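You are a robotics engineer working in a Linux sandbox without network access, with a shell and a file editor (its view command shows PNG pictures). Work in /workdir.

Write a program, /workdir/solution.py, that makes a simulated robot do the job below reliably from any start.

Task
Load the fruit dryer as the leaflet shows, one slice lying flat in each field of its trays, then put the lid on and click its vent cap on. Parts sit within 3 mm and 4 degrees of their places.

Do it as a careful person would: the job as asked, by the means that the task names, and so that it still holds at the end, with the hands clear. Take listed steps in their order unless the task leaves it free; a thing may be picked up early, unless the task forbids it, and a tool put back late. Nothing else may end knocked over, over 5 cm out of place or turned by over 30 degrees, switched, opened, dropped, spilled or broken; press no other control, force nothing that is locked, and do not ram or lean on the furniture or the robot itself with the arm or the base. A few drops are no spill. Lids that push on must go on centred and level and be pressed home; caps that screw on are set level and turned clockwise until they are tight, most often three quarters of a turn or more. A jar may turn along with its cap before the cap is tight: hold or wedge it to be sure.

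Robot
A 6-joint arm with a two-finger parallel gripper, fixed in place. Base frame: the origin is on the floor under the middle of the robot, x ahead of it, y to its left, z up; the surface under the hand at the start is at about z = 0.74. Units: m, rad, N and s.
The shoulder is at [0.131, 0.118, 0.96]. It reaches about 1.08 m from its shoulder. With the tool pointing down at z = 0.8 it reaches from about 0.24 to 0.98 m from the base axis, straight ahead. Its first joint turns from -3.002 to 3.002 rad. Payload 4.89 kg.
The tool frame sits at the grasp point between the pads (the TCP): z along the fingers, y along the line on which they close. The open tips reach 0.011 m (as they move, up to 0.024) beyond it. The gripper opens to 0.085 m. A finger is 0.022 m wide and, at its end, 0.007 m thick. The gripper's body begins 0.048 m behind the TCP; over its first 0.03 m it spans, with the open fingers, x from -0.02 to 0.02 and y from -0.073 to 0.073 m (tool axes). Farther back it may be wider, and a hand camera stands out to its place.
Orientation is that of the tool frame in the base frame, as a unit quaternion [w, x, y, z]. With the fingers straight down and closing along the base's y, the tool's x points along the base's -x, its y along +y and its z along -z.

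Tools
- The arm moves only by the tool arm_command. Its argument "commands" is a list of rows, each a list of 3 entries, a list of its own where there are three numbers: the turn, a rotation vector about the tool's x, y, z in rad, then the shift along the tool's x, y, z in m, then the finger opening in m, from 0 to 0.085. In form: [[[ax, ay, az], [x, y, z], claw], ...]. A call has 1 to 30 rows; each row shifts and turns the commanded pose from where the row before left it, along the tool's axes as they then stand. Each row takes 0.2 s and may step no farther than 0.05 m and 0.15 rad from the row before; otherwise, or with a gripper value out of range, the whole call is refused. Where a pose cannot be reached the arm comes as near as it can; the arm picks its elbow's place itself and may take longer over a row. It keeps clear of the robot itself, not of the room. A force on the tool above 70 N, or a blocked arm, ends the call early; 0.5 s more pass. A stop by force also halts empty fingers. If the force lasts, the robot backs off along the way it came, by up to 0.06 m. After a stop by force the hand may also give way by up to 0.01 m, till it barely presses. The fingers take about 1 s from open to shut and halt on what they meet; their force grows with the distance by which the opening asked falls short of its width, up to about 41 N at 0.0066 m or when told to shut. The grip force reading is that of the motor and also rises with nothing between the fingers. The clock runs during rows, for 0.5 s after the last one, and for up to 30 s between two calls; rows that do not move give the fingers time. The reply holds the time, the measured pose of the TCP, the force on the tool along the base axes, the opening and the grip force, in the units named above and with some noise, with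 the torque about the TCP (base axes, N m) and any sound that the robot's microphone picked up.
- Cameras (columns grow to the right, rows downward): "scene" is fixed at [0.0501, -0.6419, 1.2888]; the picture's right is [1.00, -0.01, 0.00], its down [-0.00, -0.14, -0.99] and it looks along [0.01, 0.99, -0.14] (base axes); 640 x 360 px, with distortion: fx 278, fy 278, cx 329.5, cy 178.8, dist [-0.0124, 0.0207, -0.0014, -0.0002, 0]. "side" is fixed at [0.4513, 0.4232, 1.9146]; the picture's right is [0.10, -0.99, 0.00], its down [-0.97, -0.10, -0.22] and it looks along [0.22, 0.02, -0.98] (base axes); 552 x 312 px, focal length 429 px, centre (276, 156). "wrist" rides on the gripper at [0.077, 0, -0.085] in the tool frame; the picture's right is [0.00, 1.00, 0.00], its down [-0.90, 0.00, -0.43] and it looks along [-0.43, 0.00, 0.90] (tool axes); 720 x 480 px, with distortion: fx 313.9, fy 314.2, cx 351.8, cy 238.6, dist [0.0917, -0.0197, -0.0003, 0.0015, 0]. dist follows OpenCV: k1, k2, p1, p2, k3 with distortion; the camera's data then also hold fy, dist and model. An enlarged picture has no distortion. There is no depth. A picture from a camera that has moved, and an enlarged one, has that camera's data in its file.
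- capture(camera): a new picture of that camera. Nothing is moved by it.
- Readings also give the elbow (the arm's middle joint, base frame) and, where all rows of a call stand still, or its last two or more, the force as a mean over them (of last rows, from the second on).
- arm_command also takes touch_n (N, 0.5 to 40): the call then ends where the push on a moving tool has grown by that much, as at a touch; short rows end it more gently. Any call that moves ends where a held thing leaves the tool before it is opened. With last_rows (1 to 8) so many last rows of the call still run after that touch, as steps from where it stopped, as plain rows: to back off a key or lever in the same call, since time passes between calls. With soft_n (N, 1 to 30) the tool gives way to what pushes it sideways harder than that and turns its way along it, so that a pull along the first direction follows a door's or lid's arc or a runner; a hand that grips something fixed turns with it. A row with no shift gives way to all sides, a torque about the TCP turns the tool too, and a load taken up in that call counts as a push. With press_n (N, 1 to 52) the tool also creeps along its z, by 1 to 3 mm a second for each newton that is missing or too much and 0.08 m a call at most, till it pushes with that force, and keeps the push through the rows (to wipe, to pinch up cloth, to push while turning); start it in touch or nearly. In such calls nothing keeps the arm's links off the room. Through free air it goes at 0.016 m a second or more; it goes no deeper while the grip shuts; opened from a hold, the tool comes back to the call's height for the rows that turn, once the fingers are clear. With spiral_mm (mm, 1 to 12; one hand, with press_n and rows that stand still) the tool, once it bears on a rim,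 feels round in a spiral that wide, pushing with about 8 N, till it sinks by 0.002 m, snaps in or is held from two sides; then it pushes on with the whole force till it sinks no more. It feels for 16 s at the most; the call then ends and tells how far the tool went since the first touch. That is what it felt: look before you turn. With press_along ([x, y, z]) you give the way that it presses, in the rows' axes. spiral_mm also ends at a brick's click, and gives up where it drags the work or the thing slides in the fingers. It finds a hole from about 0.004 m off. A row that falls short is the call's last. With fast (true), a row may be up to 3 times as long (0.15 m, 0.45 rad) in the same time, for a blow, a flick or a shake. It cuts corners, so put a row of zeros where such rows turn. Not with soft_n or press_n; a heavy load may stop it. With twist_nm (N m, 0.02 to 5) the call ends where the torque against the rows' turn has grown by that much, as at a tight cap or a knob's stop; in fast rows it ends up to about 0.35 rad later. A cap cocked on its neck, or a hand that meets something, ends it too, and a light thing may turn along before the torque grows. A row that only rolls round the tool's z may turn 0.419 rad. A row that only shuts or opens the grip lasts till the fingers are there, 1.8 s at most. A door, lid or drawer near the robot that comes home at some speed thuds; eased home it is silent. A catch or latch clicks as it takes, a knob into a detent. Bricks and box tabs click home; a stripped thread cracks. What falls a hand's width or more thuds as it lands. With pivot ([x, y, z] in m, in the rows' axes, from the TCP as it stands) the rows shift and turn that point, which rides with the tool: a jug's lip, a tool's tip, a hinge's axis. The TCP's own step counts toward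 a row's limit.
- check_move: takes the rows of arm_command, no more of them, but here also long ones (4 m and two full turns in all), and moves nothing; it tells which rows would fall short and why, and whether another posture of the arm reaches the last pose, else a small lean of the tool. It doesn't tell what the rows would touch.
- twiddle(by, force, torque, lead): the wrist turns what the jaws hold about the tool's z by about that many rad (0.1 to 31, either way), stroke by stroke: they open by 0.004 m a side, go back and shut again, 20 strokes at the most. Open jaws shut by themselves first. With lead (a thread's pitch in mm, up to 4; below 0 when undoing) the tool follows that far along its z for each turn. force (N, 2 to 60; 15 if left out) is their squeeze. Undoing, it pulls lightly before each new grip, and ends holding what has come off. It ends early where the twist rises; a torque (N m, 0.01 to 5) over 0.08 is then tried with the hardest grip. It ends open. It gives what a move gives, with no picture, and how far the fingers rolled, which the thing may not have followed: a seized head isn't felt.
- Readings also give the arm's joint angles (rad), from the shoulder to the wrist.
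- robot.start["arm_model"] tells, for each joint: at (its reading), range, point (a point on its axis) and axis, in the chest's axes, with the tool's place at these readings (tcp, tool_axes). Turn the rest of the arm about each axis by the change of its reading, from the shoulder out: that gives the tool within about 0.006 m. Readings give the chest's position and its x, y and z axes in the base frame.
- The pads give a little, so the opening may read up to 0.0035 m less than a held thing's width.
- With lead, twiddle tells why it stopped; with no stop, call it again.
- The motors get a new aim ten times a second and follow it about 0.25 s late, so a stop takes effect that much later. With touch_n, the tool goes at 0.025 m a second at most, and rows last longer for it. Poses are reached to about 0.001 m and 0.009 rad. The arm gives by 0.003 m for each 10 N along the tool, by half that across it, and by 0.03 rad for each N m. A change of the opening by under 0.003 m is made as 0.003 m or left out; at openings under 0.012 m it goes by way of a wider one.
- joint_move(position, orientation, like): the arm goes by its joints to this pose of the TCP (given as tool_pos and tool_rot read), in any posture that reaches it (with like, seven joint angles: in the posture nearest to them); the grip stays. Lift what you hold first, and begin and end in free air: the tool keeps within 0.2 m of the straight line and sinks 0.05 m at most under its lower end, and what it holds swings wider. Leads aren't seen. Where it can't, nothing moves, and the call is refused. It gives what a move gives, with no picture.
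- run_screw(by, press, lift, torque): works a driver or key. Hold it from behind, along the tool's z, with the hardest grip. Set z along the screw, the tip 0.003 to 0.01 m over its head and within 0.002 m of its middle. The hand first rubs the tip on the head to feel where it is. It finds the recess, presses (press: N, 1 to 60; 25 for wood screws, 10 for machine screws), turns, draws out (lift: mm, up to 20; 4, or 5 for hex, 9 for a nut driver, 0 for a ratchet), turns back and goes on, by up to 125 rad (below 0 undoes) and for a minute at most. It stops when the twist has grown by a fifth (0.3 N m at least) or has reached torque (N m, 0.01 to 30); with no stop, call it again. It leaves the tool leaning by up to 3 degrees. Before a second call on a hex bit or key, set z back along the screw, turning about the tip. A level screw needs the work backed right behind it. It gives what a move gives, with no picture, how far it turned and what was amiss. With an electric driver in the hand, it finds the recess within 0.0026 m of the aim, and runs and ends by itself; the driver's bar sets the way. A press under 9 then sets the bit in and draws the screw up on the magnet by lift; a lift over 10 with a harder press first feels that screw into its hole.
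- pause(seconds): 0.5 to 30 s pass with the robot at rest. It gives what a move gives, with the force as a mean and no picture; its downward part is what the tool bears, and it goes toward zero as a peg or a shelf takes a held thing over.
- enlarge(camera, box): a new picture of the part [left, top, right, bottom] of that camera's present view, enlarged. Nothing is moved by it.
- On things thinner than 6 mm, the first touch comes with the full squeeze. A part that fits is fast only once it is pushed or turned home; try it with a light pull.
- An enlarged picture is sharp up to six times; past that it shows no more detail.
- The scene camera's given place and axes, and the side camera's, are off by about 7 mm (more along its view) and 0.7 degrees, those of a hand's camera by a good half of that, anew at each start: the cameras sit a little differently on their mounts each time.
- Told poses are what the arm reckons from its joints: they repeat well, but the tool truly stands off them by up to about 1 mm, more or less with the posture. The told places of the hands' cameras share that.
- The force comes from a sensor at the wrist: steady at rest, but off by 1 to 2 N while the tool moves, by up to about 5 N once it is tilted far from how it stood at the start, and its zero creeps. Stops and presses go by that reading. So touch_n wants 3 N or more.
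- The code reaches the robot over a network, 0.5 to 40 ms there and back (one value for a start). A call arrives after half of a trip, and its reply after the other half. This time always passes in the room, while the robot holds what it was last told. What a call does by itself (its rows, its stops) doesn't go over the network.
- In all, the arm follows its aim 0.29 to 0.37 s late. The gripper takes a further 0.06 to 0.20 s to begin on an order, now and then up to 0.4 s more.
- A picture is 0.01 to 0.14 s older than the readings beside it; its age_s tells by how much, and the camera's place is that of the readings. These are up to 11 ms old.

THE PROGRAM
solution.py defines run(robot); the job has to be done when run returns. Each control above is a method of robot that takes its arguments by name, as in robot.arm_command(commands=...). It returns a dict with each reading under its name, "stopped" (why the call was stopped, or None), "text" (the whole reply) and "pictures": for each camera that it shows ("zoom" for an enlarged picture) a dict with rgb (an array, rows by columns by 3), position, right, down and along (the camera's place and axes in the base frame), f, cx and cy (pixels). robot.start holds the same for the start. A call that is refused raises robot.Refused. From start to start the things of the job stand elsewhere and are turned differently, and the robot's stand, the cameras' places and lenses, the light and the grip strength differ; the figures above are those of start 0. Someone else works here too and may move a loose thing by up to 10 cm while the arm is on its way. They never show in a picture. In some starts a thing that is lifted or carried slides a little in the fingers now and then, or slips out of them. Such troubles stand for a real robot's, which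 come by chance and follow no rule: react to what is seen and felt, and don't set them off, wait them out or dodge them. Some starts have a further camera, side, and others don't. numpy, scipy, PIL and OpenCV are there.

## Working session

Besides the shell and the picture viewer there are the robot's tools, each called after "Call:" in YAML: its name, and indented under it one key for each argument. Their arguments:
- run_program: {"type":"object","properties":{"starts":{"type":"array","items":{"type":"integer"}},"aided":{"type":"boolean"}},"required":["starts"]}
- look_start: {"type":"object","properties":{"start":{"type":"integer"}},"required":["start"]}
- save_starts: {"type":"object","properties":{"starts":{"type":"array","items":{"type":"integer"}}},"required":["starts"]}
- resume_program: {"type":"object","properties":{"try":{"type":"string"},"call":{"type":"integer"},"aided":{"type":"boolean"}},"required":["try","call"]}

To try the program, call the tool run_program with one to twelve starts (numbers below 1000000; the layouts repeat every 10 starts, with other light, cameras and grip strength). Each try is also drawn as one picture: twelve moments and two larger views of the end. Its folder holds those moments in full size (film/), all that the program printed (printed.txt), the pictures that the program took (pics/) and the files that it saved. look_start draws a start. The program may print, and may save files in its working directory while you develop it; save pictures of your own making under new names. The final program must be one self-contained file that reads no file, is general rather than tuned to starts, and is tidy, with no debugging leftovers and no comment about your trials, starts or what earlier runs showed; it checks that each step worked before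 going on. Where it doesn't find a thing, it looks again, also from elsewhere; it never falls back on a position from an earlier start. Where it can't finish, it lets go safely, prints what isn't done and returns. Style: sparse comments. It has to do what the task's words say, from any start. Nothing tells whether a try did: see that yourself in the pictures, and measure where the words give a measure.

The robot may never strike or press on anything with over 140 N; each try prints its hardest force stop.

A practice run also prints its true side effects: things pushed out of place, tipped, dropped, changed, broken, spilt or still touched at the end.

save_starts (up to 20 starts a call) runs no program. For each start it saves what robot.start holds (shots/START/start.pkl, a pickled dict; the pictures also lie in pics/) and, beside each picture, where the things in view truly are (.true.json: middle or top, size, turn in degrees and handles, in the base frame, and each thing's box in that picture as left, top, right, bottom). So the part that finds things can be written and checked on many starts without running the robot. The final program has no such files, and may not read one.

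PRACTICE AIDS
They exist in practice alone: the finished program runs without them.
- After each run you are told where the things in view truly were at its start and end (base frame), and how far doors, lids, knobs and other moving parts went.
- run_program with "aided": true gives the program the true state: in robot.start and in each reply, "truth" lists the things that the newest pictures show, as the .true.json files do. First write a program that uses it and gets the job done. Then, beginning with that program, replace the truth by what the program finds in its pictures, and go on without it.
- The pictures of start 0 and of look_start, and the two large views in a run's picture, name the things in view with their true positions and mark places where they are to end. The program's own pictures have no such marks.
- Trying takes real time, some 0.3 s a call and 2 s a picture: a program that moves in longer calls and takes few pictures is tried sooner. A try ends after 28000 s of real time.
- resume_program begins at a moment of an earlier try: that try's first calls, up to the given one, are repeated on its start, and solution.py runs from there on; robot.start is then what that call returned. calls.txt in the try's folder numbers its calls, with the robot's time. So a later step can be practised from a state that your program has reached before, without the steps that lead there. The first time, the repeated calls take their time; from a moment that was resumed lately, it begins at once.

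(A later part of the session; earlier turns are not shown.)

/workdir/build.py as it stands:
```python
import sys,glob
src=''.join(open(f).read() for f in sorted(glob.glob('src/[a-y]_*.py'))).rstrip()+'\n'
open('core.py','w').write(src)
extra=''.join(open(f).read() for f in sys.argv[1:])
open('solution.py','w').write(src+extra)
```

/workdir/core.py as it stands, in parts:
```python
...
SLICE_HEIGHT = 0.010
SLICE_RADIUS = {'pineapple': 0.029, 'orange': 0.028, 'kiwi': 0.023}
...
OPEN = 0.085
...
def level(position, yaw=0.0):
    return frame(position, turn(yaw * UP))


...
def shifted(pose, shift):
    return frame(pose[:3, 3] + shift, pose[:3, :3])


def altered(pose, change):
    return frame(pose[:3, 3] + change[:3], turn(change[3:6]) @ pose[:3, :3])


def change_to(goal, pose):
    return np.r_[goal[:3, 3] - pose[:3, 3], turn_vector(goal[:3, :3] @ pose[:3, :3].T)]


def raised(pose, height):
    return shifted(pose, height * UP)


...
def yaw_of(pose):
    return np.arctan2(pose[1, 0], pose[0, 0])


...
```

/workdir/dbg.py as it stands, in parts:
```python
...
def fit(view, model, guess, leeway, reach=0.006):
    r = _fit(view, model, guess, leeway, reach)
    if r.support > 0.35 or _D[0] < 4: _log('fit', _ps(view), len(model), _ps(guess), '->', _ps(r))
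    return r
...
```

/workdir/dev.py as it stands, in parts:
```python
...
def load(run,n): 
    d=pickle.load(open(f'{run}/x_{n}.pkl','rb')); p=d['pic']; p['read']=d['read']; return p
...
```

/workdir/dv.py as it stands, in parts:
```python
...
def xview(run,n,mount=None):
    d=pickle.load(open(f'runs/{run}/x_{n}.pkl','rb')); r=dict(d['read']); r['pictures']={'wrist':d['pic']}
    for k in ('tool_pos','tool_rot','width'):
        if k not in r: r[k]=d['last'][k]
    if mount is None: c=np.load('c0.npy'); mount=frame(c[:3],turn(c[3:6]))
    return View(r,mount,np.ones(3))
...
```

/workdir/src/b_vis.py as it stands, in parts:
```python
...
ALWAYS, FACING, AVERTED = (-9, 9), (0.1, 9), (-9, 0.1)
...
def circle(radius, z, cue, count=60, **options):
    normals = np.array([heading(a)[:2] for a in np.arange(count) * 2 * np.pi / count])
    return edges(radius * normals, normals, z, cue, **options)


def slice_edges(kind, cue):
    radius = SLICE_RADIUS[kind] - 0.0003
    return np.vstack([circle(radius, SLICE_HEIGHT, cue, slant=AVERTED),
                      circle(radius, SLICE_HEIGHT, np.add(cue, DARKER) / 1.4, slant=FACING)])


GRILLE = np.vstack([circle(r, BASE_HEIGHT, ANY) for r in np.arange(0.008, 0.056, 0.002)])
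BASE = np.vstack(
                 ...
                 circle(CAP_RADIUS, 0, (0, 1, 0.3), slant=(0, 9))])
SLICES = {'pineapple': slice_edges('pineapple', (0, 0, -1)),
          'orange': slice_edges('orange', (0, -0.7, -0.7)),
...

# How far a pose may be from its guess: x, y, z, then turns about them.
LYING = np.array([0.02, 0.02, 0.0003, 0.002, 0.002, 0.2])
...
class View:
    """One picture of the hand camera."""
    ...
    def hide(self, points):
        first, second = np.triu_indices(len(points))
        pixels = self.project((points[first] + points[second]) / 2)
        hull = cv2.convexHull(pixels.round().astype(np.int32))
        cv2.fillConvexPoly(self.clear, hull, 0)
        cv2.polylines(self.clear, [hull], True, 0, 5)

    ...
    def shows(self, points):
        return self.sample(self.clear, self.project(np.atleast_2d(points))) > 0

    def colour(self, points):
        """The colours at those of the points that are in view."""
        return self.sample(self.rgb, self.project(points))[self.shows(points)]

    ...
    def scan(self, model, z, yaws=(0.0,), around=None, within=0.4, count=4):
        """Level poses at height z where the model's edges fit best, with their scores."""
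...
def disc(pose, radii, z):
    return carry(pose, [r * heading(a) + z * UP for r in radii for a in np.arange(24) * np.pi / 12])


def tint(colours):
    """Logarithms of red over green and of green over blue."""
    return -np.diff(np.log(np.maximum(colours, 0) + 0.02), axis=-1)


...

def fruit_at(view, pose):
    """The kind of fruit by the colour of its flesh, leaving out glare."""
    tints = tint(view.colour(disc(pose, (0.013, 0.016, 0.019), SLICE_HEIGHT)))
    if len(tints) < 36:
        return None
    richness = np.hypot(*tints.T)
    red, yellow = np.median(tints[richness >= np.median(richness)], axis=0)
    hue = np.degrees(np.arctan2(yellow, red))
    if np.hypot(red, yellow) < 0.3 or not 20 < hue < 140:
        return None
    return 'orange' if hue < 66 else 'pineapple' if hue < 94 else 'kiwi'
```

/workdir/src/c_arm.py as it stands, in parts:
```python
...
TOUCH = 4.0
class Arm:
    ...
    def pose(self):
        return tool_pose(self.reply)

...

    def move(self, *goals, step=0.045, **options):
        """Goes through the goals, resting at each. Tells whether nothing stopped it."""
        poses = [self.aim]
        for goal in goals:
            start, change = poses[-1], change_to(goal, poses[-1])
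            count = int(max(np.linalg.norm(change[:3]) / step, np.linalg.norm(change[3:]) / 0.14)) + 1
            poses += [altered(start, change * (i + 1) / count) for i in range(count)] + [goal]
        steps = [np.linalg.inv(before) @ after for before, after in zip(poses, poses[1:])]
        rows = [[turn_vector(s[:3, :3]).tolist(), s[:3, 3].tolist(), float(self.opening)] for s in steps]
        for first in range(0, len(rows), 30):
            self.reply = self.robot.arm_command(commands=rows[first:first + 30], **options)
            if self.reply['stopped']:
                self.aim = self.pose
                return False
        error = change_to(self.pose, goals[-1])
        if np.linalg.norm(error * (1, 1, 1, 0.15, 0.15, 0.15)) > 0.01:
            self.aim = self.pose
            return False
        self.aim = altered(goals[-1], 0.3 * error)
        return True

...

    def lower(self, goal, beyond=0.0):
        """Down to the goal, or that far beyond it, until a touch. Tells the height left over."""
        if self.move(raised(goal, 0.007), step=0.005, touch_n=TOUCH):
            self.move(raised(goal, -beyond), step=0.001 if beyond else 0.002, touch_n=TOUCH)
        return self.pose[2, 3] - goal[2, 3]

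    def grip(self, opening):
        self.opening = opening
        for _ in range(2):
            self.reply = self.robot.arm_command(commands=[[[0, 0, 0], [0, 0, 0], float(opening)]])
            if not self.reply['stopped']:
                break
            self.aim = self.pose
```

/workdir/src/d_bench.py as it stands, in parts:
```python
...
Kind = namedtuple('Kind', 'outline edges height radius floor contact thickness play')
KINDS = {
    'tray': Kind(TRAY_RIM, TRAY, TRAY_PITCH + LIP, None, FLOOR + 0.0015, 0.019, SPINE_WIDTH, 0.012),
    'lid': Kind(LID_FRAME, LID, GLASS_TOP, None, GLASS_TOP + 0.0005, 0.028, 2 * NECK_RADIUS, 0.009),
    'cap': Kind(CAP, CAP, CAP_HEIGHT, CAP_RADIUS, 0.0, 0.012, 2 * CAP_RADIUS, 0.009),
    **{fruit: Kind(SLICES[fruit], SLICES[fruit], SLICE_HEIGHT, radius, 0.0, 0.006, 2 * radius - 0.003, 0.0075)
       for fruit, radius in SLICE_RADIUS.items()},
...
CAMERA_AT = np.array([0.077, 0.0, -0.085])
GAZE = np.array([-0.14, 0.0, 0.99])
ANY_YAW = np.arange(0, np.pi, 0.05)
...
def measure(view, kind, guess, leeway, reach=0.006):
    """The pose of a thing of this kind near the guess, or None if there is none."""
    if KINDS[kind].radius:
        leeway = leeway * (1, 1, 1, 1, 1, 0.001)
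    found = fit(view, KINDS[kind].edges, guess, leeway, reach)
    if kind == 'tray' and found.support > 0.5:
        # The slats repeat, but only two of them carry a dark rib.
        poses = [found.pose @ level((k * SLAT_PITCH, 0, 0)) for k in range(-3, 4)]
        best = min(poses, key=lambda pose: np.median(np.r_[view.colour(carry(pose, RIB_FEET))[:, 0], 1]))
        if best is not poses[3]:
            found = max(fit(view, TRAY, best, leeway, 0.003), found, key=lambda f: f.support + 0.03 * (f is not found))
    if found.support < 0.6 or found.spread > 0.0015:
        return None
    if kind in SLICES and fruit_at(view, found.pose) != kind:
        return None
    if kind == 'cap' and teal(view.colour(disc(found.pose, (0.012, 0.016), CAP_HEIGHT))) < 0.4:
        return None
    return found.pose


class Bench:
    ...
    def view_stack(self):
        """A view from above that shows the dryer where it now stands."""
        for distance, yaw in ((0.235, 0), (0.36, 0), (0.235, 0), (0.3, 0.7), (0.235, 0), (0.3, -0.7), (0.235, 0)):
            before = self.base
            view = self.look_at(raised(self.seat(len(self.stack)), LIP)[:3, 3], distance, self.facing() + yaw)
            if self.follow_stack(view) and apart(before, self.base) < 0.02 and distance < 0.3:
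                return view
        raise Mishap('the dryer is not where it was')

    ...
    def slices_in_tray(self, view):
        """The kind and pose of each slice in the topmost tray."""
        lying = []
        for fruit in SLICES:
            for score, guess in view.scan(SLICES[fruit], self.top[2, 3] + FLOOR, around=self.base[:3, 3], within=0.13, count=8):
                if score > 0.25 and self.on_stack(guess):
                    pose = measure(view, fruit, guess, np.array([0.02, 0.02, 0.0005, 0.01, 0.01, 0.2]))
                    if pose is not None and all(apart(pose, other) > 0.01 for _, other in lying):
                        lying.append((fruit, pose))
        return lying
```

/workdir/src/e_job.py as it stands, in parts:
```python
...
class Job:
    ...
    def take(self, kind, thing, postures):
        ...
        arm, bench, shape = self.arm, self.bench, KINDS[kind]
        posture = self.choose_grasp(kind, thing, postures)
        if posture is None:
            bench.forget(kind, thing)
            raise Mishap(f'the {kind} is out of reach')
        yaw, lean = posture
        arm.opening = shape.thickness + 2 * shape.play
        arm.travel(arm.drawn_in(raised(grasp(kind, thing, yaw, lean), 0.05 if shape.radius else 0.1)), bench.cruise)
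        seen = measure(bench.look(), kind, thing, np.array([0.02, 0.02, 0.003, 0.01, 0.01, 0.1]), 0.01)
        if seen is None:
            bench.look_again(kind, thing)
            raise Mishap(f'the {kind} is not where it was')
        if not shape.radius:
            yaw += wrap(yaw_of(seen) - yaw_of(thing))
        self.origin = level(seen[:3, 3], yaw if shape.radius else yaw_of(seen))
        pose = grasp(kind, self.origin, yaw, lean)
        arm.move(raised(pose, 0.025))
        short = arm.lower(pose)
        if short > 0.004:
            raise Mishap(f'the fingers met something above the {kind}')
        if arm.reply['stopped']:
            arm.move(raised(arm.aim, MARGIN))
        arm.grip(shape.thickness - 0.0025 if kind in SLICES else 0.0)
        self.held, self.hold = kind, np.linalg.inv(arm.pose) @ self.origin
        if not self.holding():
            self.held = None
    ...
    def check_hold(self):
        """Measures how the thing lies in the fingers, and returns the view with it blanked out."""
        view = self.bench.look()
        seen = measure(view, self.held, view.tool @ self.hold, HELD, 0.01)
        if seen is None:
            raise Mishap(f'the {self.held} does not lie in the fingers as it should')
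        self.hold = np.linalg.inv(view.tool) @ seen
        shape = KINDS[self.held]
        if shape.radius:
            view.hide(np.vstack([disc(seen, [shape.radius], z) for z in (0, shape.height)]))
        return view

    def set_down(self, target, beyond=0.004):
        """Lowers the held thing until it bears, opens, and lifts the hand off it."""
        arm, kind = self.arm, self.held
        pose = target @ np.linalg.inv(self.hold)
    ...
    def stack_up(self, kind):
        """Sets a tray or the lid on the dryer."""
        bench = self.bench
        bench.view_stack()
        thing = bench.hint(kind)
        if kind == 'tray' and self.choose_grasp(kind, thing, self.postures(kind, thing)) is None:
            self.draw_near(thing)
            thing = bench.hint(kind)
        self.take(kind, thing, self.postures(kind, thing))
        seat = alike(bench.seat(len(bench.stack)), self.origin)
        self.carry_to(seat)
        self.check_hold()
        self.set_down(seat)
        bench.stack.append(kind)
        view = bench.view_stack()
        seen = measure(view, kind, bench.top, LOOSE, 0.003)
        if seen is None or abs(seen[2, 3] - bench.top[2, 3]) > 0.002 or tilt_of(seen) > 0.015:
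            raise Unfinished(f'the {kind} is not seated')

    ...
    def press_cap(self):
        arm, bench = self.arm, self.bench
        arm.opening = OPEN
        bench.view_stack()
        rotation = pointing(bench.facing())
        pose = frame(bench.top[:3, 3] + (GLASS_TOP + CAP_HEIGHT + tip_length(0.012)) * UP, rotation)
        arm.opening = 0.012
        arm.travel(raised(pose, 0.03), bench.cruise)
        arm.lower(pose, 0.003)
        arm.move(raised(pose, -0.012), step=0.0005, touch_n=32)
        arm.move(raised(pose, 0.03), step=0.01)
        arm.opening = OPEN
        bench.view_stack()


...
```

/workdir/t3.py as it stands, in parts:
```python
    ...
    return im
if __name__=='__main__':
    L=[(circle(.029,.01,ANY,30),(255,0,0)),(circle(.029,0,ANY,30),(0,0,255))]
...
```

View /workdir/v/a.png

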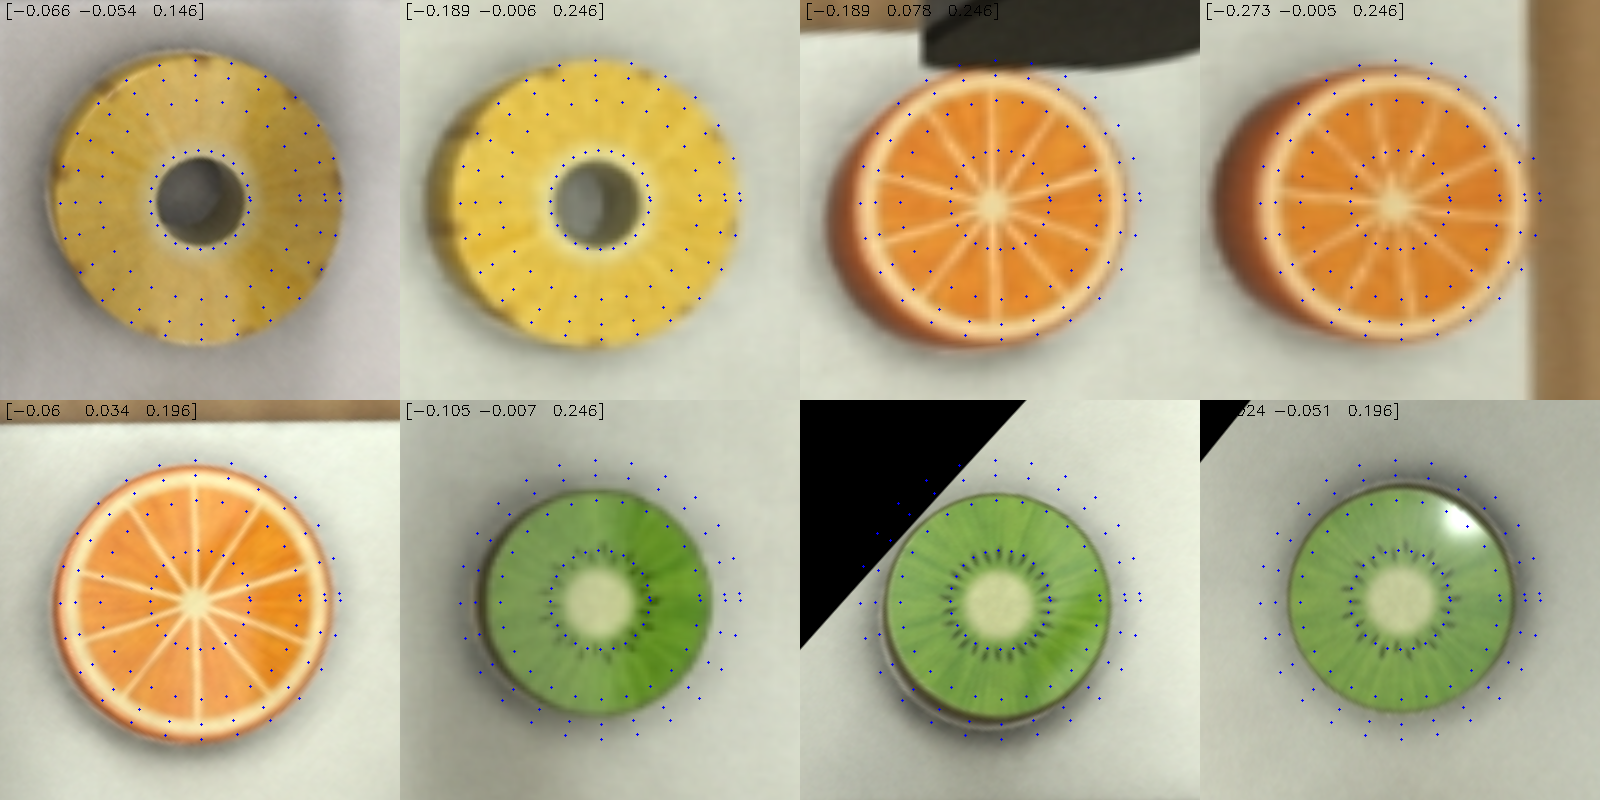

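```bash
cd /workdir; python - <<'E'
s=open('src/b_vis.py').read()
a=s.index("def slice_edges"); b=s.index("GRILLE = ")
s=s[:a]+s[b:]
a=s.index("SLICES = {"); b=s.index("# How far a pose")
s=s[:a]+'''SLICE_OUTLINES = {fruit: circle(SLICE_RADIUS[fruit], SLICE_HEIGHT, cue) for fruit, cue in
                  (('pineapple', (0, 0, -1)), ('orange', (0, -0.7, -0.7)), ('kiwi', (0, 0.7, -0.7)))}
SLICES = {
    'pineapple': np.vstack([circle(0.0288, SLICE_HEIGHT, (0, 0, -1), slant=AVERTED),
                            circle(0.009, SLICE_HEIGHT, (0.9, 0, 0.4), 36),
                            circle(0.0283, 0, (0, 0, -1), slant=(0.42, 9), reach=0.02)]),
    'orange': np.vstack([circle(0.0233, SLICE_HEIGHT, (0.6, -0.6, -0.5)),
                         circle(0.0263, SLICE_HEIGHT, (-0.8, 0.6, 0), reach=0.02)]),
    'kiwi': np.vstack([circle(0.0224, SLICE_HEIGHT, (0, 1, 0)),
                       circle(0.007, SLICE_HEIGHT, (-0.8, -0.6, 0), 24, reach=0.02)]),
}

'''+s[b:]
open('src/b_vis.py','w').write(s)

s=open('src/d_bench.py').read()
s=s.replace("Kind(SLICES[fruit], SLICES[fruit],","Kind(SLICE_OUTLINES[fruit], SLICES[fruit],")
s=s.replace("view.scan(SLICES[fruit], self.top","view.scan(SLICE_OUTLINES[fruit], self.top")
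s=s.replace("GAZE = np.array([-0.14, 0.0, 0.99])","GAZE = np.array([-0.2, 0.0, 0.98])")
s=s.replace('''        for distance, yaw in ((0.235, 0), (0.36, 0), (0.235, 0), (0.3, 0.7), (0.235, 0), (0.3, -0.7), (0.235, 0)):''','''        self.arm.opening = OPEN
        for distance, yaw in ((0.24, 0), (0.36, 0), (0.24, 0), (0.3, 0.7), (0.24, 0), (0.3, -0.7), (0.24, 0)):''')
open('src/d_bench.py','w').write(s)

s=open('src/c_arm.py').read()
a=s.index("    def move(self"); b=s.index("        steps = [np")
s=s[:a]+'''    def move(self, *goals, step=0.045, **options):
        """Goes through the goals, by one length of step or one for each. Tells whether it got there."""
        poses = [self.aim]
        for goal, length in zip(goals, np.broadcast_to(step, len(goals))):
            start, change = poses[-1], change_to(goal, poses[-1])
            count = int(max(np.linalg.norm(change[:3]) / length, np.linalg.norm(change[3:]) / 0.14)) + 1
            poses += [altered(start, change * (i + 1) / count) for i in range(count)]
            if length > 0.02:
                poses.append(goal)
'''+s[b:]
a=s.index("    def lower(self"); b=s.index("    def grip")
s=s[:a]+'''    def lower(self, goal, beyond=0.0):
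        """Down to the goal, or that far beyond it, until a touch. Tells the height left over."""
        height = self.aim[2, 3] - goal[2, 3]
        self.move(raised(goal, max(height - 0.01, 0.008)), raised(goal, 0.007), raised(goal, -beyond),
                  step=(0.005, 0.005, 0.0012 if beyond else 0.002), touch_n=TOUCH)
        return self.pose[2, 3] - goal[2, 3]

'''+s[b:]
open('src/c_arm.py','w').write(s)

s=open('src/e_job.py').read()
s=s.replace("        arm.move(raised(pose, 0.025))\n","        if not shape.radius:\n            arm.move(raised(pose, 0.04))\n")
s=s.replace('''        self.hold = np.linalg.inv(view.tool) @ seen
        shape = KINDS[self.held]
        if shape.radius:
            view.hide(np.vstack([disc(seen, [shape.radius], z) for z in (0, shape.height)]))
''','''        shape = KINDS[self.held]
        if shape.radius:
            body = np.vstack([disc(seen, [shape.radius], z) for z in (0, shape.height)])
            view.hide(body)
            if self.held in SLICES:
                seen = level((*body.mean(0)[:2], body[:, 2].min()), yaw_of(seen))
        self.hold = np.linalg.inv(view.tool) @ seen
''')
s=s.replace("np.array([0.02, 0.02, 0.003, 0.01, 0.01, 0.1]), 0.01)","np.array([0.02, 0.02, 0.005, 0.01, 0.01, 0.1]), 0.01)")
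s=s.replace("        arm.opening = OPEN\n        bench.view_stack()","        bench.view_stack()")
open('src/e_job.py','w').write(s)
E
python build.py dbg.py; cat > t5.py <<'E'
from dv import *
TN={'pineapple ring':'pineapple','orange slice':'orange','kiwi slice':'kiwi'}
def board(runs):
    for run in runs:
        for f in sorted(glob.glob(f'runs/{run}/m*.pkl')):
            n=int(f[-7:-4]); d=pickle.load(open(f.replace('/m','/p'),'rb')); p=d['pictures']['wrist']; p['rgb']=cv2.imdecode(p['rgb'],1)
            last=sorted(glob.glob(f'runs/{run}/m*.pkl'))[-1]
            v=View(d,*pickle.load(open(last,'rb')))
            for t in d.get('truth',{}).get('things',[]) if isinstance(d.get('truth'),dict) else d.get('truth',[]):
                if t['name'] in TN:
                    P=level(np.array(t['centre'])-[0,0,.005])
                    if v.shows(disc(P,[.03],.01)).mean()>0.6: yield run,n,v,TN[t['name']],P
if __name__=='__main__':
    R={}
    for run,n,v,k,P in board(sys.argv[1:]):
        f=fit(v,SLICES[k],shifted(P,[.002,-.002,.003]),np.array([.02,.02,.01,.01,.01,1e-4]),0.006)
        d=np.linalg.norm(v.pose[:3,3]-P[:3,3])
        ti=tint(v.colour(disc(P,(0.013,0.016,0.019),SLICE_HEIGHT))); r=np.hypot(*ti.T); a,b=np.median(ti[r>=np.median(r)],axis=0)
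        cross=[fit(v,SLICES[o],P,np.array([.02,.02,.01,.01,.01,1e-4]),0.006).support for o in SLICES if o!=k]
        R.setdefault(k,[]).append([d,*(f.pose-P)[:3,3]*1e3,f.support,f.spread*1e3,np.degrees(np.arctan2(b,a)),np.hypot(a,b),max(cross)])
    for k,r in R.items():
        r=np.array(r)
        for lo,hi in ((0,.2),(.2,.3),(.3,.4),(.4,.7)):
            q=r[(r[:,0]>lo)&(r[:,0]<=hi)]
            if len(q): print(k,lo,len(q),'d',q[:,1:4].mean(0).round(1),'sd',q[:,1:4].std(0).round(1),'sup',np.percentile(q[:,4],[0,10,50]).round(2),'sp',q[:,5].max().round(1),'hue',np.percentile(q[:,6],[0,50,100]).round(),'rich',q[:,7].min().round(2),'cross',q[:,8].max().round(2))
E
python t5.py 011_start0 011_start1 011_start2 012_start0
```

```text
pineapple 0 12 d [ 0.1  0.8 -1.5] sd [0.5 0.3 0.3] sup [0.74 0.78 0.91] sp 0.4 hue [73. 75. 76.] rich 0.74 cross 0.23
pineapple 0.2 7 d [ 0.5  1.1 -1.5] sd [0.1 0.5 0.4] sup [1. 1. 1.] sp 0.5 hue [75. 77. 78.] rich 0.81 cross 0.0
pineapple 0.3 47 d [ 1.  -1.6 -4. ] sd [1.9 3.4 2.3] sup [0.89 0.97 1.  ] sp 2.2 hue [70. 77. 77.] rich 0.43 cross 0.63
pineapple 0.4 60 d [ 1.9 -1.6 -5.4] sd [2.9 3.7 4.9] sup [0.44 0.89 1.  ] sp 2.7 hue [71. 76. 78.] rich 0.41 cross 0.44
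orange 0.3 13 d [-0.  -0.4 -1. ] sd [0.6 1.3 1.3] sup [1. 1. 1.] sp 1.6 hue [48. 54. 62.] rich 0.65 cross 0.58
orange 0.4 43 d [ 0.1  0.2 -1.8] sd [1.6 3.5 3.5] sup [0.63 1.   1.  ] sp 2.9 hue [47. 61. 68.] rich 0.53 cross 0.66
kiwi 0.2 6 d [ 1.5  1.6 -2. ] sd [0.2 0.2 0.2] sup [1. 1. 1.] sp 1.0 hue [106. 106. 107.] rich 1.09 cross 0.56
kiwi 0.3 17 d [-0.3  0.  -0.7] sd [0.9 0.9 1.3] sup [0.35 0.97 1.  ] sp 7.5 hue [103. 110. 111.] rich 0.55 cross 0.83
kiwi 0.4 23 d [ 0.5 -0.1 -2.7] sd [0.8 0.9 1.5] sup [1. 1. 1.] sp 2.6 hue [105. 108. 113.] rich 0.49 cross 1.0
```

```bash
cd /workdir; python - <<'E'
s=open('src/b_vis.py').read()
a=s.index("def fruit_at(")
s=s[:a]+'''def has_flesh(view, fruit, pose):
    """Whether the colour there, leaving out glare, is that of the fruit."""
    tints = tint(view.colour(disc(pose, (0.013, 0.016, 0.019), SLICE_HEIGHT)))
    if len(tints) < 30:
        return False
    richness = np.hypot(*tints.T)
    red, yellow = np.median(tints[richness >= np.median(richness)], axis=0)
    least, most = HUES[fruit]
    return np.hypot(red, yellow) > 0.3 and least < np.degrees(np.arctan2(yellow, red)) < most


'''
s=s.replace("circle(0.0288, SLICE","circle(0.0287, SLICE")
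s=s.replace("\n# How far a pose","HUES = {'orange': (30, 73), 'pineapple': (63, 93), 'kiwi': (93, 135)}\n\n# How far a pose")
open('src/b_vis.py','w').write(s)
s=open('src/d_bench.py').read()
s=s.replace("if kind in SLICES and fruit_at(view, found.pose) != kind:","if kind in SLICES and not (found.support > 0.68 and has_flesh(view, kind, found.pose)):")
s=s.replace("found.spread > 0.0015","found.spread > 0.003")
open('src/d_bench.py','w').write(s)
E
python build.py dbg.py; python -c "import core"
```

```text
(no output)
```

Call:
run_program:
  starts: [0,1,2,3]
  aided: true

```text
start 0: the program ran to its end; ended at 543 s after 238 calls; force stops 0; side effects: none; picture: runs/013_start0/film.png
truly, at the start (base frame, m): fruit dryer base middle [0.765, 0.45, 0.771], turned -95.0 degrees; drying tray middle [0.564, 0.706, 0.756], turned -89.0 degrees; pineapple ring middle [0.793, 0.259, 0.757], turned -91.0 degrees; pineapple ring middle [0.708, 0.176, 0.757], turned -24.0 degrees; pineapple ring middle [0.54, 0.094, 0.757], turned 43.0 degrees; pineapple ring middle [0.792, 0.091, 0.757], turned 110.0 degrees; pineapple ring middle [0.625, 0.261, 0.757], turned 177.0 degrees; pineapple ring middle [0.54, 0.178, 0.757], turned -116.0 degrees; drying tray middle [0.763, 0.716, 0.756], turned -89.0 degrees; orange slice middle [0.708, 0.092, 0.757], turned -91.0 degrees; orange slice middle [0.541, 0.262, 0.757], turned -24.0 degrees; orange slice middle [0.792, 0.175, 0.757], turned 43.0 degrees; kiwi slice middle [0.709, 0.26, 0.757], turned 110.0 degrees; kiwi slice middle [0.624, 0.093, 0.757], turned 177.0 degrees; kiwi slice middle [0.624, 0.177, 0.757], turned -116.0 degrees; dryer lid middle [0.568, 0.44, 0.758], turned -90.0 degrees
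truly, at the end (base frame, m): fruit dryer base middle [0.76, 0.451, 0.771], turned -93.0 degrees; drying tray middle [0.764, 0.451, 0.814], turned -93.0 degrees; pineapple ring middle [0.72, 0.379, 0.812], turned -93.0 degrees; pineapple ring middle [0.731, 0.527, 0.812], turned -22.0 degrees; pineapple ring middle [0.807, 0.522, 0.812], turned 45.0 degrees; pineapple ring middle [0.725, 0.453, 0.812], turned 113.0 degrees; pineapple ring middle [0.799, 0.375, 0.812], turned 179.0 degrees; pineapple ring middle [0.802, 0.447, 0.812], turned -114.0 degrees; drying tray middle [0.763, 0.716, 0.756], turned -89.0 degrees; orange slice middle [0.708, 0.092, 0.757], turned -91.0 degrees; orange slice middle [0.541, 0.262, 0.757], turned -24.0 degrees; orange slice middle [0.792, 0.175, 0.757], turned 43.0 degrees; kiwi slice middle [0.709, 0.26, 0.757], turned 110.0 degrees; kiwi slice middle [0.624, 0.093, 0.757], turned 177.0 degrees; kiwi slice middle [0.624, 0.177, 0.757], turned -116.0 degrees; dryer lid middle [0.568, 0.44, 0.758], turned -90.0 degrees
trying again: the pineapple does not lie in the fingers as it should
trying again: no tray is in sight
trying again: no tray is in sight
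trying again: no tray is in sight
trying again: no tray is in sight
trying again: no tray is in sight
trying again: no tray is in sight
Not done (it went wrong too often): set tray 2, fill tray 2, put the lid on, put the cap on, click the cap home
calls {'pic': 80, 'call': 238} real 781 cpu 157

start 1: the program ran to its end; ended at 519 s after 271 calls; force stops 0; side effects: dryer kiwi5 broken; picture: runs/013_start1/film.png
truly, at the start (base frame, m): fruit dryer base middle [0.768, 0.44, 0.771], turned -89.0 degrees; drying tray middle [0.554, 0.72, 0.756], turned -89.0 degrees; pineapple ring middle [0.762, 0.258, 0.757], turned -89.0 degrees; pineapple ring middle [0.68, 0.172, 0.757], turned -22.0 degrees; pineapple ring middle [0.515, 0.083, 0.757], turned 45.0 degrees; pineapple ring middle [0.766, 0.09, 0.757], turned 112.0 degrees; pineapple ring middle [0.594, 0.254, 0.757], turned 179.0 degrees; pineapple ring middle [0.512, 0.167, 0.757], turned -114.0 degrees; drying tray middle [0.775, 0.705, 0.756], turned -99.0 degrees; orange slice middle [0.683, 0.088, 0.757], turned -89.0 degrees; orange slice middle [0.51, 0.251, 0.757], turned -22.0 degrees; orange slice middle [0.764, 0.174, 0.757], turned 45.0 degrees; kiwi slice middle [0.678, 0.256, 0.757], turned 112.0 degrees; kiwi slice middle [0.599, 0.086, 0.757], turned 179.0 degrees; kiwi slice middle [0.596, 0.17, 0.757], turned -114.0 degrees; dryer lid middle [0.568, 0.44, 0.758], turned -90.0 degrees
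truly, at the end (base frame, m): fruit dryer base middle [0.766, 0.44, 0.771], turned -87.0 degrees; drying tray middle [0.77, 0.441, 0.814], turned -87.0 degrees; pineapple ring middle [0.734, 0.365, 0.812], turned -103.0 degrees; pineapple ring middle [0.728, 0.513, 0.812], turned -22.0 degrees; pineapple ring middle [0.806, 0.516, 0.812], turned 46.0 degrees; pineapple ring middle [0.732, 0.439, 0.812], turned 113.0 degrees; pineapple ring middle [0.812, 0.369, 0.812], turned -179.0 degrees; pineapple ring middle [0.809, 0.442, 0.812], turned -113.0 degrees; drying tray middle [0.77, 0.441, 0.842], turned -87.0 degrees; orange slice middle [0.809, 0.442, 0.84], turned -89.0 degrees; orange slice middle [0.806, 0.516, 0.84], turned -22.0 degrees; orange slice middle [0.812, 0.369, 0.84], turned 45.0 degrees; kiwi slice middle [0.679, 0.256, 0.757], turned 112.0 degrees; kiwi slice middle [0.727, 0.513, 0.84], turned 178.0 degrees; kiwi slice middle [0.595, 0.169, 0.757], turned -120.0 degrees; dryer lid middle [0.568, 0.44, 0.758], turned -90.0 degrees
trying again: the fingers missed the kiwi
trying again: the kiwi slipped out of the fingers
trying again: the fingers missed the kiwi
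trying again: the fingers missed the kiwi
trying again: the fingers missed the kiwi
trying again: the fingers missed the kiwi
Not done (it went wrong too often): fill tray 2, put the lid on, put the cap on, click the cap home
calls {'pic': 70, 'call': 271} real 686 cpu 38

start 2: the program ran to its end; ended at 740 s after 333 calls; force stops 0; side effects: none; picture: runs/013_start2/film.png
truly, at the start (base frame, m): fruit dryer base middle [0.765, 0.456, 0.771], turned -89.0 degrees; drying tray middle [0.565, 0.708, 0.756], turned -95.0 degrees; pineapple ring middle [0.797, 0.253, 0.757], turned -87.0 degrees; pineapple ring middle [0.718, 0.164, 0.757], turned -20.0 degrees; pineapple ring middle [0.556, 0.07, 0.757], turned 47.0 degrees; pineapple ring middle [0.807, 0.085, 0.757], turned 114.0 degrees; pineapple ring middle [0.629, 0.243, 0.757], turned -179.0 degrees; pineapple ring middle [0.551, 0.154, 0.757], turned -112.0 degrees; drying tray middle [0.782, 0.718, 0.756], turned -87.0 degrees; orange slice middle [0.723, 0.08, 0.757], turned -87.0 degrees; orange slice middle [0.546, 0.238, 0.757], turned -20.0 degrees; orange slice middle [0.802, 0.169, 0.757], turned 47.0 degrees; kiwi slice middle [0.713, 0.248, 0.757], turned 114.0 degrees; kiwi slice middle [0.639, 0.075, 0.757], turned -179.0 degrees; kiwi slice middle [0.634, 0.159, 0.757], turned -112.0 degrees; dryer lid middle [0.568, 0.44, 0.758], turned -90.0 degrees
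truly, at the end (base frame, m): fruit dryer base middle [0.756, 0.453, 0.771], turned -89.0 degrees; drying tray middle [0.761, 0.452, 0.814], turned -89.0 degrees; pineapple ring middle [0.724, 0.377, 0.812], turned -88.0 degrees; pineapple ring middle [0.721, 0.525, 0.812], turned -20.0 degrees; pineapple ring middle [0.8, 0.527, 0.812], turned 50.0 degrees; pineapple ring middle [0.723, 0.452, 0.812], turned 115.0 degrees; pineapple ring middle [0.803, 0.38, 0.812], turned 180.0 degrees; pineapple ring middle [0.8, 0.453, 0.812], turned -111.0 degrees; drying tray middle [0.782, 0.718, 0.756], turned -87.0 degrees; orange slice middle [0.723, 0.08, 0.757], turned -87.0 degrees; orange slice middle [0.546, 0.238, 0.757], turned -20.0 degrees; orange slice middle [0.802, 0.169, 0.757], turned 47.0 degrees; kiwi slice middle [0.713, 0.248, 0.757], turned 114.0 degrees; kiwi slice middle [0.639, 0.075, 0.757], turned -179.0 degrees; kiwi slice middle [0.634, 0.159, 0.757], turned -112.0 degrees; dryer lid middle [0.568, 0.44, 0.758], turned -90.0 degrees
trying again: the pineapple does not lie in the fingers as it should
trying again: the pineapple caught on something
trying again: the pineapple caught on something
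trying again: no pineapple is in sight
trying again: no pineapple is in sight
trying again: no tray is in sight
trying again: no tray is in sight
trying again: no tray is in sight
trying again: no tray is in sight
trying again: no tray is in sight
trying again: no tray is in sight
Not done (it went wrong too often): set tray 2, fill tray 2, put the lid on, put the cap on, click the cap home
calls {'pic': 104, 'call': 333} real 1072 cpu 204

start 3: the program ran to its end; ended at 319 s after 178 calls; force stops 0; side effects: none; picture: runs/013_start3/film.png
truly, at the start (base frame, m): fruit dryer base middle [0.761, 0.44, 0.771], turned -90.0 degrees; drying tray middle [0.585, 0.72, 0.756], turned -91.0 degrees; pineapple ring middle [0.761, 0.258, 0.757], turned -90.0 degrees; pineapple ring middle [0.676, 0.174, 0.757], turned -23.0 degrees; pineapple ring middle [0.508, 0.09, 0.757], turned 44.0 degrees; pineapple ring middle [0.76, 0.09, 0.757], turned 111.0 degrees; pineapple ring middle [0.593, 0.258, 0.757], turned 178.0 degrees; pineapple ring middle [0.508, 0.174, 0.757], turned -115.0 degrees; drying tray middle [0.778, 0.713, 0.756], turned -84.0 degrees; orange slice middle [0.676, 0.09, 0.757], turned -90.0 degrees; orange slice middle [0.509, 0.258, 0.757], turned -23.0 degrees; orange slice middle [0.76, 0.174, 0.757], turned 44.0 degrees; kiwi slice middle [0.677, 0.258, 0.757], turned 111.0 degrees; kiwi slice middle [0.592, 0.09, 0.757], turned 178.0 degrees; kiwi slice middle [0.592, 0.174, 0.757], turned -115.0 degrees; dryer lid middle [0.57, 0.441, 0.758], turned -89.0 degrees
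truly, at the end (base frame, m): fruit dryer base middle [0.753, 0.442, 0.771], turned -87.0 degrees; drying tray middle [0.757, 0.442, 0.814], turned -87.0 degrees; pineapple ring middle [0.721, 0.365, 0.812], turned -104.0 degrees; pineapple ring middle [0.715, 0.514, 0.812], turned -23.0 degrees; pineapple ring middle [0.795, 0.517, 0.812], turned 46.0 degrees; pineapple ring middle [0.718, 0.439, 0.812], turned 112.0 degrees; pineapple ring middle [0.801, 0.37, 0.812], turned -179.0 degrees; pineapple ring middle [0.798, 0.443, 0.812], turned -113.0 degrees; drying tray middle [0.778, 0.713, 0.756], turned -84.0 degrees; orange slice middle [0.676, 0.09, 0.757], turned -90.0 degrees; orange slice middle [0.509, 0.258, 0.757], turned -23.0 degrees; orange slice middle [0.76, 0.174, 0.757], turned 44.0 degrees; kiwi slice middle [0.677, 0.258, 0.757], turned 111.0 degrees; kiwi slice middle [0.592, 0.09, 0.757], turned 178.0 degrees; kiwi slice middle [0.592, 0.174, 0.757], turned -115.0 degrees; dryer lid middle [0.57, 0.441, 0.758], turned -89.0 degrees
trying again: the tray is not where it was
trying again: there is no room to draw the tray near
trying again: there is no room to draw the tray near
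trying again: there is no room to draw the tray near
trying again: there is no room to draw the tray near
trying again: there is no room to draw the tray near
Not done (it went wrong too often): set tray 2, fill tray 2, put the lid on, put the cap on, click the cap home
calls {'pic': 54, 'call': 178} real 445 cpu 41
```

```bash
cd /workdir && ls && ls runs runs/* | head -80 && wc -l src/*.py && cat src/a_geo.py
```

```text
build.py
c0.npy
core.py
dbg.py
dbg_survey.py
dev.py
dv.py
lib0.py
mont.py
pics
pics.py
runs
shots
solution.py
src
start0
t1.py
t2.py
t3.py
t4.py
t5.py
v
runs:
002_start5
003_start0
004_start0
005_start0
006_start0
007_start0
008_start0
009_start0
010_start0
011_start0
011_start1
011_start2
012_start0
013_start0
013_start1
013_start2
013_start3

runs/002_start5:
pics

runs/003_start0:
calls.txt
film
film.png
pics
printed.txt
solution.py
x_base.pkl
x_base.png
x_board.pkl
x_board.png
x_cap.pkl
x_cap.png
x_leaf.pkl
x_leaf.png
x_leaf2.pkl
x_leaf2.png
x_leaf2_00.pkl
x_leaf2_00.png
x_leaf2_01.pkl
x_leaf2_01.png
x_leaf2_02.pkl
x_leaf2_02.png
x_leaf2_10.pkl
x_leaf2_10.png
x_leaf2_11.pkl
x_leaf2_11.png
x_leaf2_12.pkl
x_leaf2_12.png
x_leaf2_20.pkl
x_leaf2_20.png
x_leaf2_21.pkl
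x_leaf2_21.png
x_leaf2_22.pkl
x_leaf2_22.png
x_leafz.pkl
x_leafz.png
x_lid.pkl
x_lid.png
x_over.pkl
x_over.png
x_tray.pkl
x_tray.png

runs/004_start0:
calls.txt
film
film.png
pics
printed.txt
solution.py
x_baseA.pkl
x_baseA.png
x_baseA_z0.pkl
x_baseA_z0.png
x_baseA_z1.pkl
x_baseA_z1.png
x_baseA_z2.pkl
  173 src/a_geo.py
  300 src/b_vis.py
   96 src/c_arm.py
  236 src/d_bench.py
  302 src/e_job.py
 1107 total
"""Loads the fruit dryer as its leaflet shows, by the hand camera and by touch.

A part's frame lies in the middle of its underside, x along its long side.
The dryer's y points away from its knob. Poses are 4 x 4 matrices.
"""
from collections import namedtuple
from itertools import product

import cv2
import numpy as np
from scipy.ndimage import gaussian_filter1d
from scipy.spatial.transform import Rotation

HALF_LENGTH, HALF_WIDTH = 0.118, 0.082
BASE_HEIGHT, TRAY_PITCH, LIP = 0.058, 0.028, 0.005
FLOOR, RIB_TOP, SPINE_TOP = 0.009, 0.014, 0.026
RIB_AT, SLAT_PITCH, SPINE_WIDTH, WALL_WIDTH = 0.037, 0.00925, 0.005, 0.007
FRAME_TOP, GLASS_TOP, NECK_TOP, NECK_RADIUS = 0.016, 0.018, 0.036, 0.014
CAP_RADIUS, CAP_HEIGHT = 0.019, 0.020
SLICE_HEIGHT = 0.010
SLICE_RADIUS = {'pineapple': 0.029, 'orange': 0.028, 'kiwi': 0.023}

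BACK_ROW = [(x, 0.039) for x in (-0.074, 0.0, 0.074)]
FRONT_ROW = [(x, -0.039) for x in (-0.074, 0.0, 0.074)]
LEAFLET = [
    dict.fromkeys(BACK_ROW + FRONT_ROW, 'pineapple'),
    {**dict.fromkeys(BACK_ROW, 'orange'), **dict.fromkeys(FRONT_ROW, 'kiwi')},
]

OPEN = 0.085
UP = np.array([0.0, 0.0, 1.0])


class Mishap(Exception):
    """A step went wrong; it may be tried again after a new look."""


class Unfinished(Exception):
    """A step could not be done."""


# ---------------------------------------------------------------- geometry

def frame(position, rotation=np.eye(3)):
    pose = np.eye(4)
    pose[:3, :3], pose[:3, 3] = rotation, position
    return pose


def turn(vector):
    return cv2.Rodrigues(np.asarray(vector, float))[0]


def turn_vector(rotation):
    return Rotation.from_matrix(rotation).as_rotvec()


def level(position, yaw=0.0):
    return frame(position, turn(yaw * UP))


def carry(pose, points):
    return np.asarray(points) @ pose[:3, :3].T + pose[:3, 3]


def shifted(pose, shift):
    return frame(pose[:3, 3] + shift, pose[:3, :3])


def altered(pose, change):
    return frame(pose[:3, 3] + change[:3], turn(change[3:6]) @ pose[:3, :3])


def change_to(goal, pose):
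    return np.r_[goal[:3, 3] - pose[:3, 3], turn_vector(goal[:3, :3] @ pose[:3, :3].T)]


def raised(pose, height):
    return shifted(pose, height * UP)


def heading(angle):
    return np.array([np.cos(angle), np.sin(angle), 0.0])


def wrap(angle, period=2 * np.pi):
    return (angle + period / 2) % period - period / 2


def yaw_of(pose):
    return np.arctan2(pose[1, 0], pose[0, 0])


def tilt_of(pose):
    return np.arccos(np.clip(pose[2, 2], -1, 1))


def apart(a, b):
    return np.hypot(*(a[:2, 3] - b[:2, 3]))


def alike(pose, other):
    """Of the two ways to read a half-turn symmetric part, the one nearer to other."""
    return pose if pose[:3, 0] @ other[:3, 0] >= 0 else pose @ level((0, 0, 0), np.pi)


def pointing(yaw, lean=0.0):
    """Fingers down, the camera looking along yaw, the tips leaning that way too."""
    return turn(yaw * UP) @ turn([0, -lean, 0]) @ np.diag([-1.0, 1.0, -1.0])


def tip_length(width):
    return np.interp(width, [0.007, 0.025, 0.0464, 0.0585, 0.0665, 0.085],
                     [0.0235, 0.0232, 0.021, 0.0189, 0.0168, 0.0102])


def hand_hulls(width):
    """Convex pieces of the fingers and the palm, in the tool frame."""
    inner, tip = width / 2, tip_length(width)
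    pieces = [
        [(0.011, inner, inner + 0.0065, tip), (0.011, inner, inner + 0.0065, tip - 0.038)],
        [(0.0075, inner, inner + 0.012, tip - 0.004), (0.0075, inner, inner + 0.014, tip - 0.036)],
        [(0.019, inner - 0.001, inner + 0.016, tip - 0.038),
         (0.019, inner - 0.004, inner + 0.037, tip - 0.048),
         (0.019, 0.008, 0.066 + inner / 6, -0.075)],
        [(0.030, 0.0, 0.036, -0.066), (0.038, 0.0, 0.066, -0.1)],
    ]
    return [np.array([(sx * x, side * y, z) for x, near, far, z in piece
                      for y in (near, far) for sx in (-1, 1)])
            for piece in pieces for side in (-1, 1)]


def hand_points(width):
    camera = np.array(list(product((0.05, 0.105), (-0.025, 0.025), (-0.065, -0.12))))
    points = []
    for hull in hand_hulls(width) + [camera]:
        first, second = np.triu_indices(len(hull))
        points += [hull[first] + share * (hull[second] - hull[first]) for share in (0, 1 / 3, 2 / 3)]
    return np.unique(np.vstack(points).round(4), axis=0)


Block = namedtuple('Block', 'pose half_x half_y height corner', defaults=[0.0])


def clearance(points, blocks):
    """The least distance from the points to the blocks; negative inside one."""
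    least = np.inf
    for block in blocks:
        local = carry(np.linalg.inv(block.pose), points)
        out = np.abs(local[:, :2]) - (block.half_x, block.half_y) + block.corner
        beside = np.hypot(*np.maximum(out, 0).T) + np.minimum(out.max(1), 0) - block.corner
        least = min(least, np.maximum(beside, local[:, 2] - block.height).min())
    return least


def part_block(pose, height):
    return Block(pose, HALF_LENGTH, HALF_WIDTH, height, 0.008)


def round_block(pose, radius, height):
    return Block(pose, radius, radius, height, radius)


def tray_blocks(pose):
    rim, wall = TRAY_PITCH + LIP, WALL_WIDTH / 2
    blocks = [part_block(pose, FLOOR), Block(pose, HALF_LENGTH, SPINE_WIDTH / 2, SPINE_TOP)]
    for side in (-1, 1):
        blocks += [Block(pose @ level((side * (HALF_LENGTH - wall), 0, 0)), wall, HALF_WIDTH, rim),
                   Block(pose @ level((0, side * (HALF_WIDTH - wall), 0)), HALF_LENGTH, wall, rim),
                   Block(pose @ level((side * RIB_AT, 0, 0)), 0.0015, HALF_WIDTH, RIB_TOP)]
    return blocks
```

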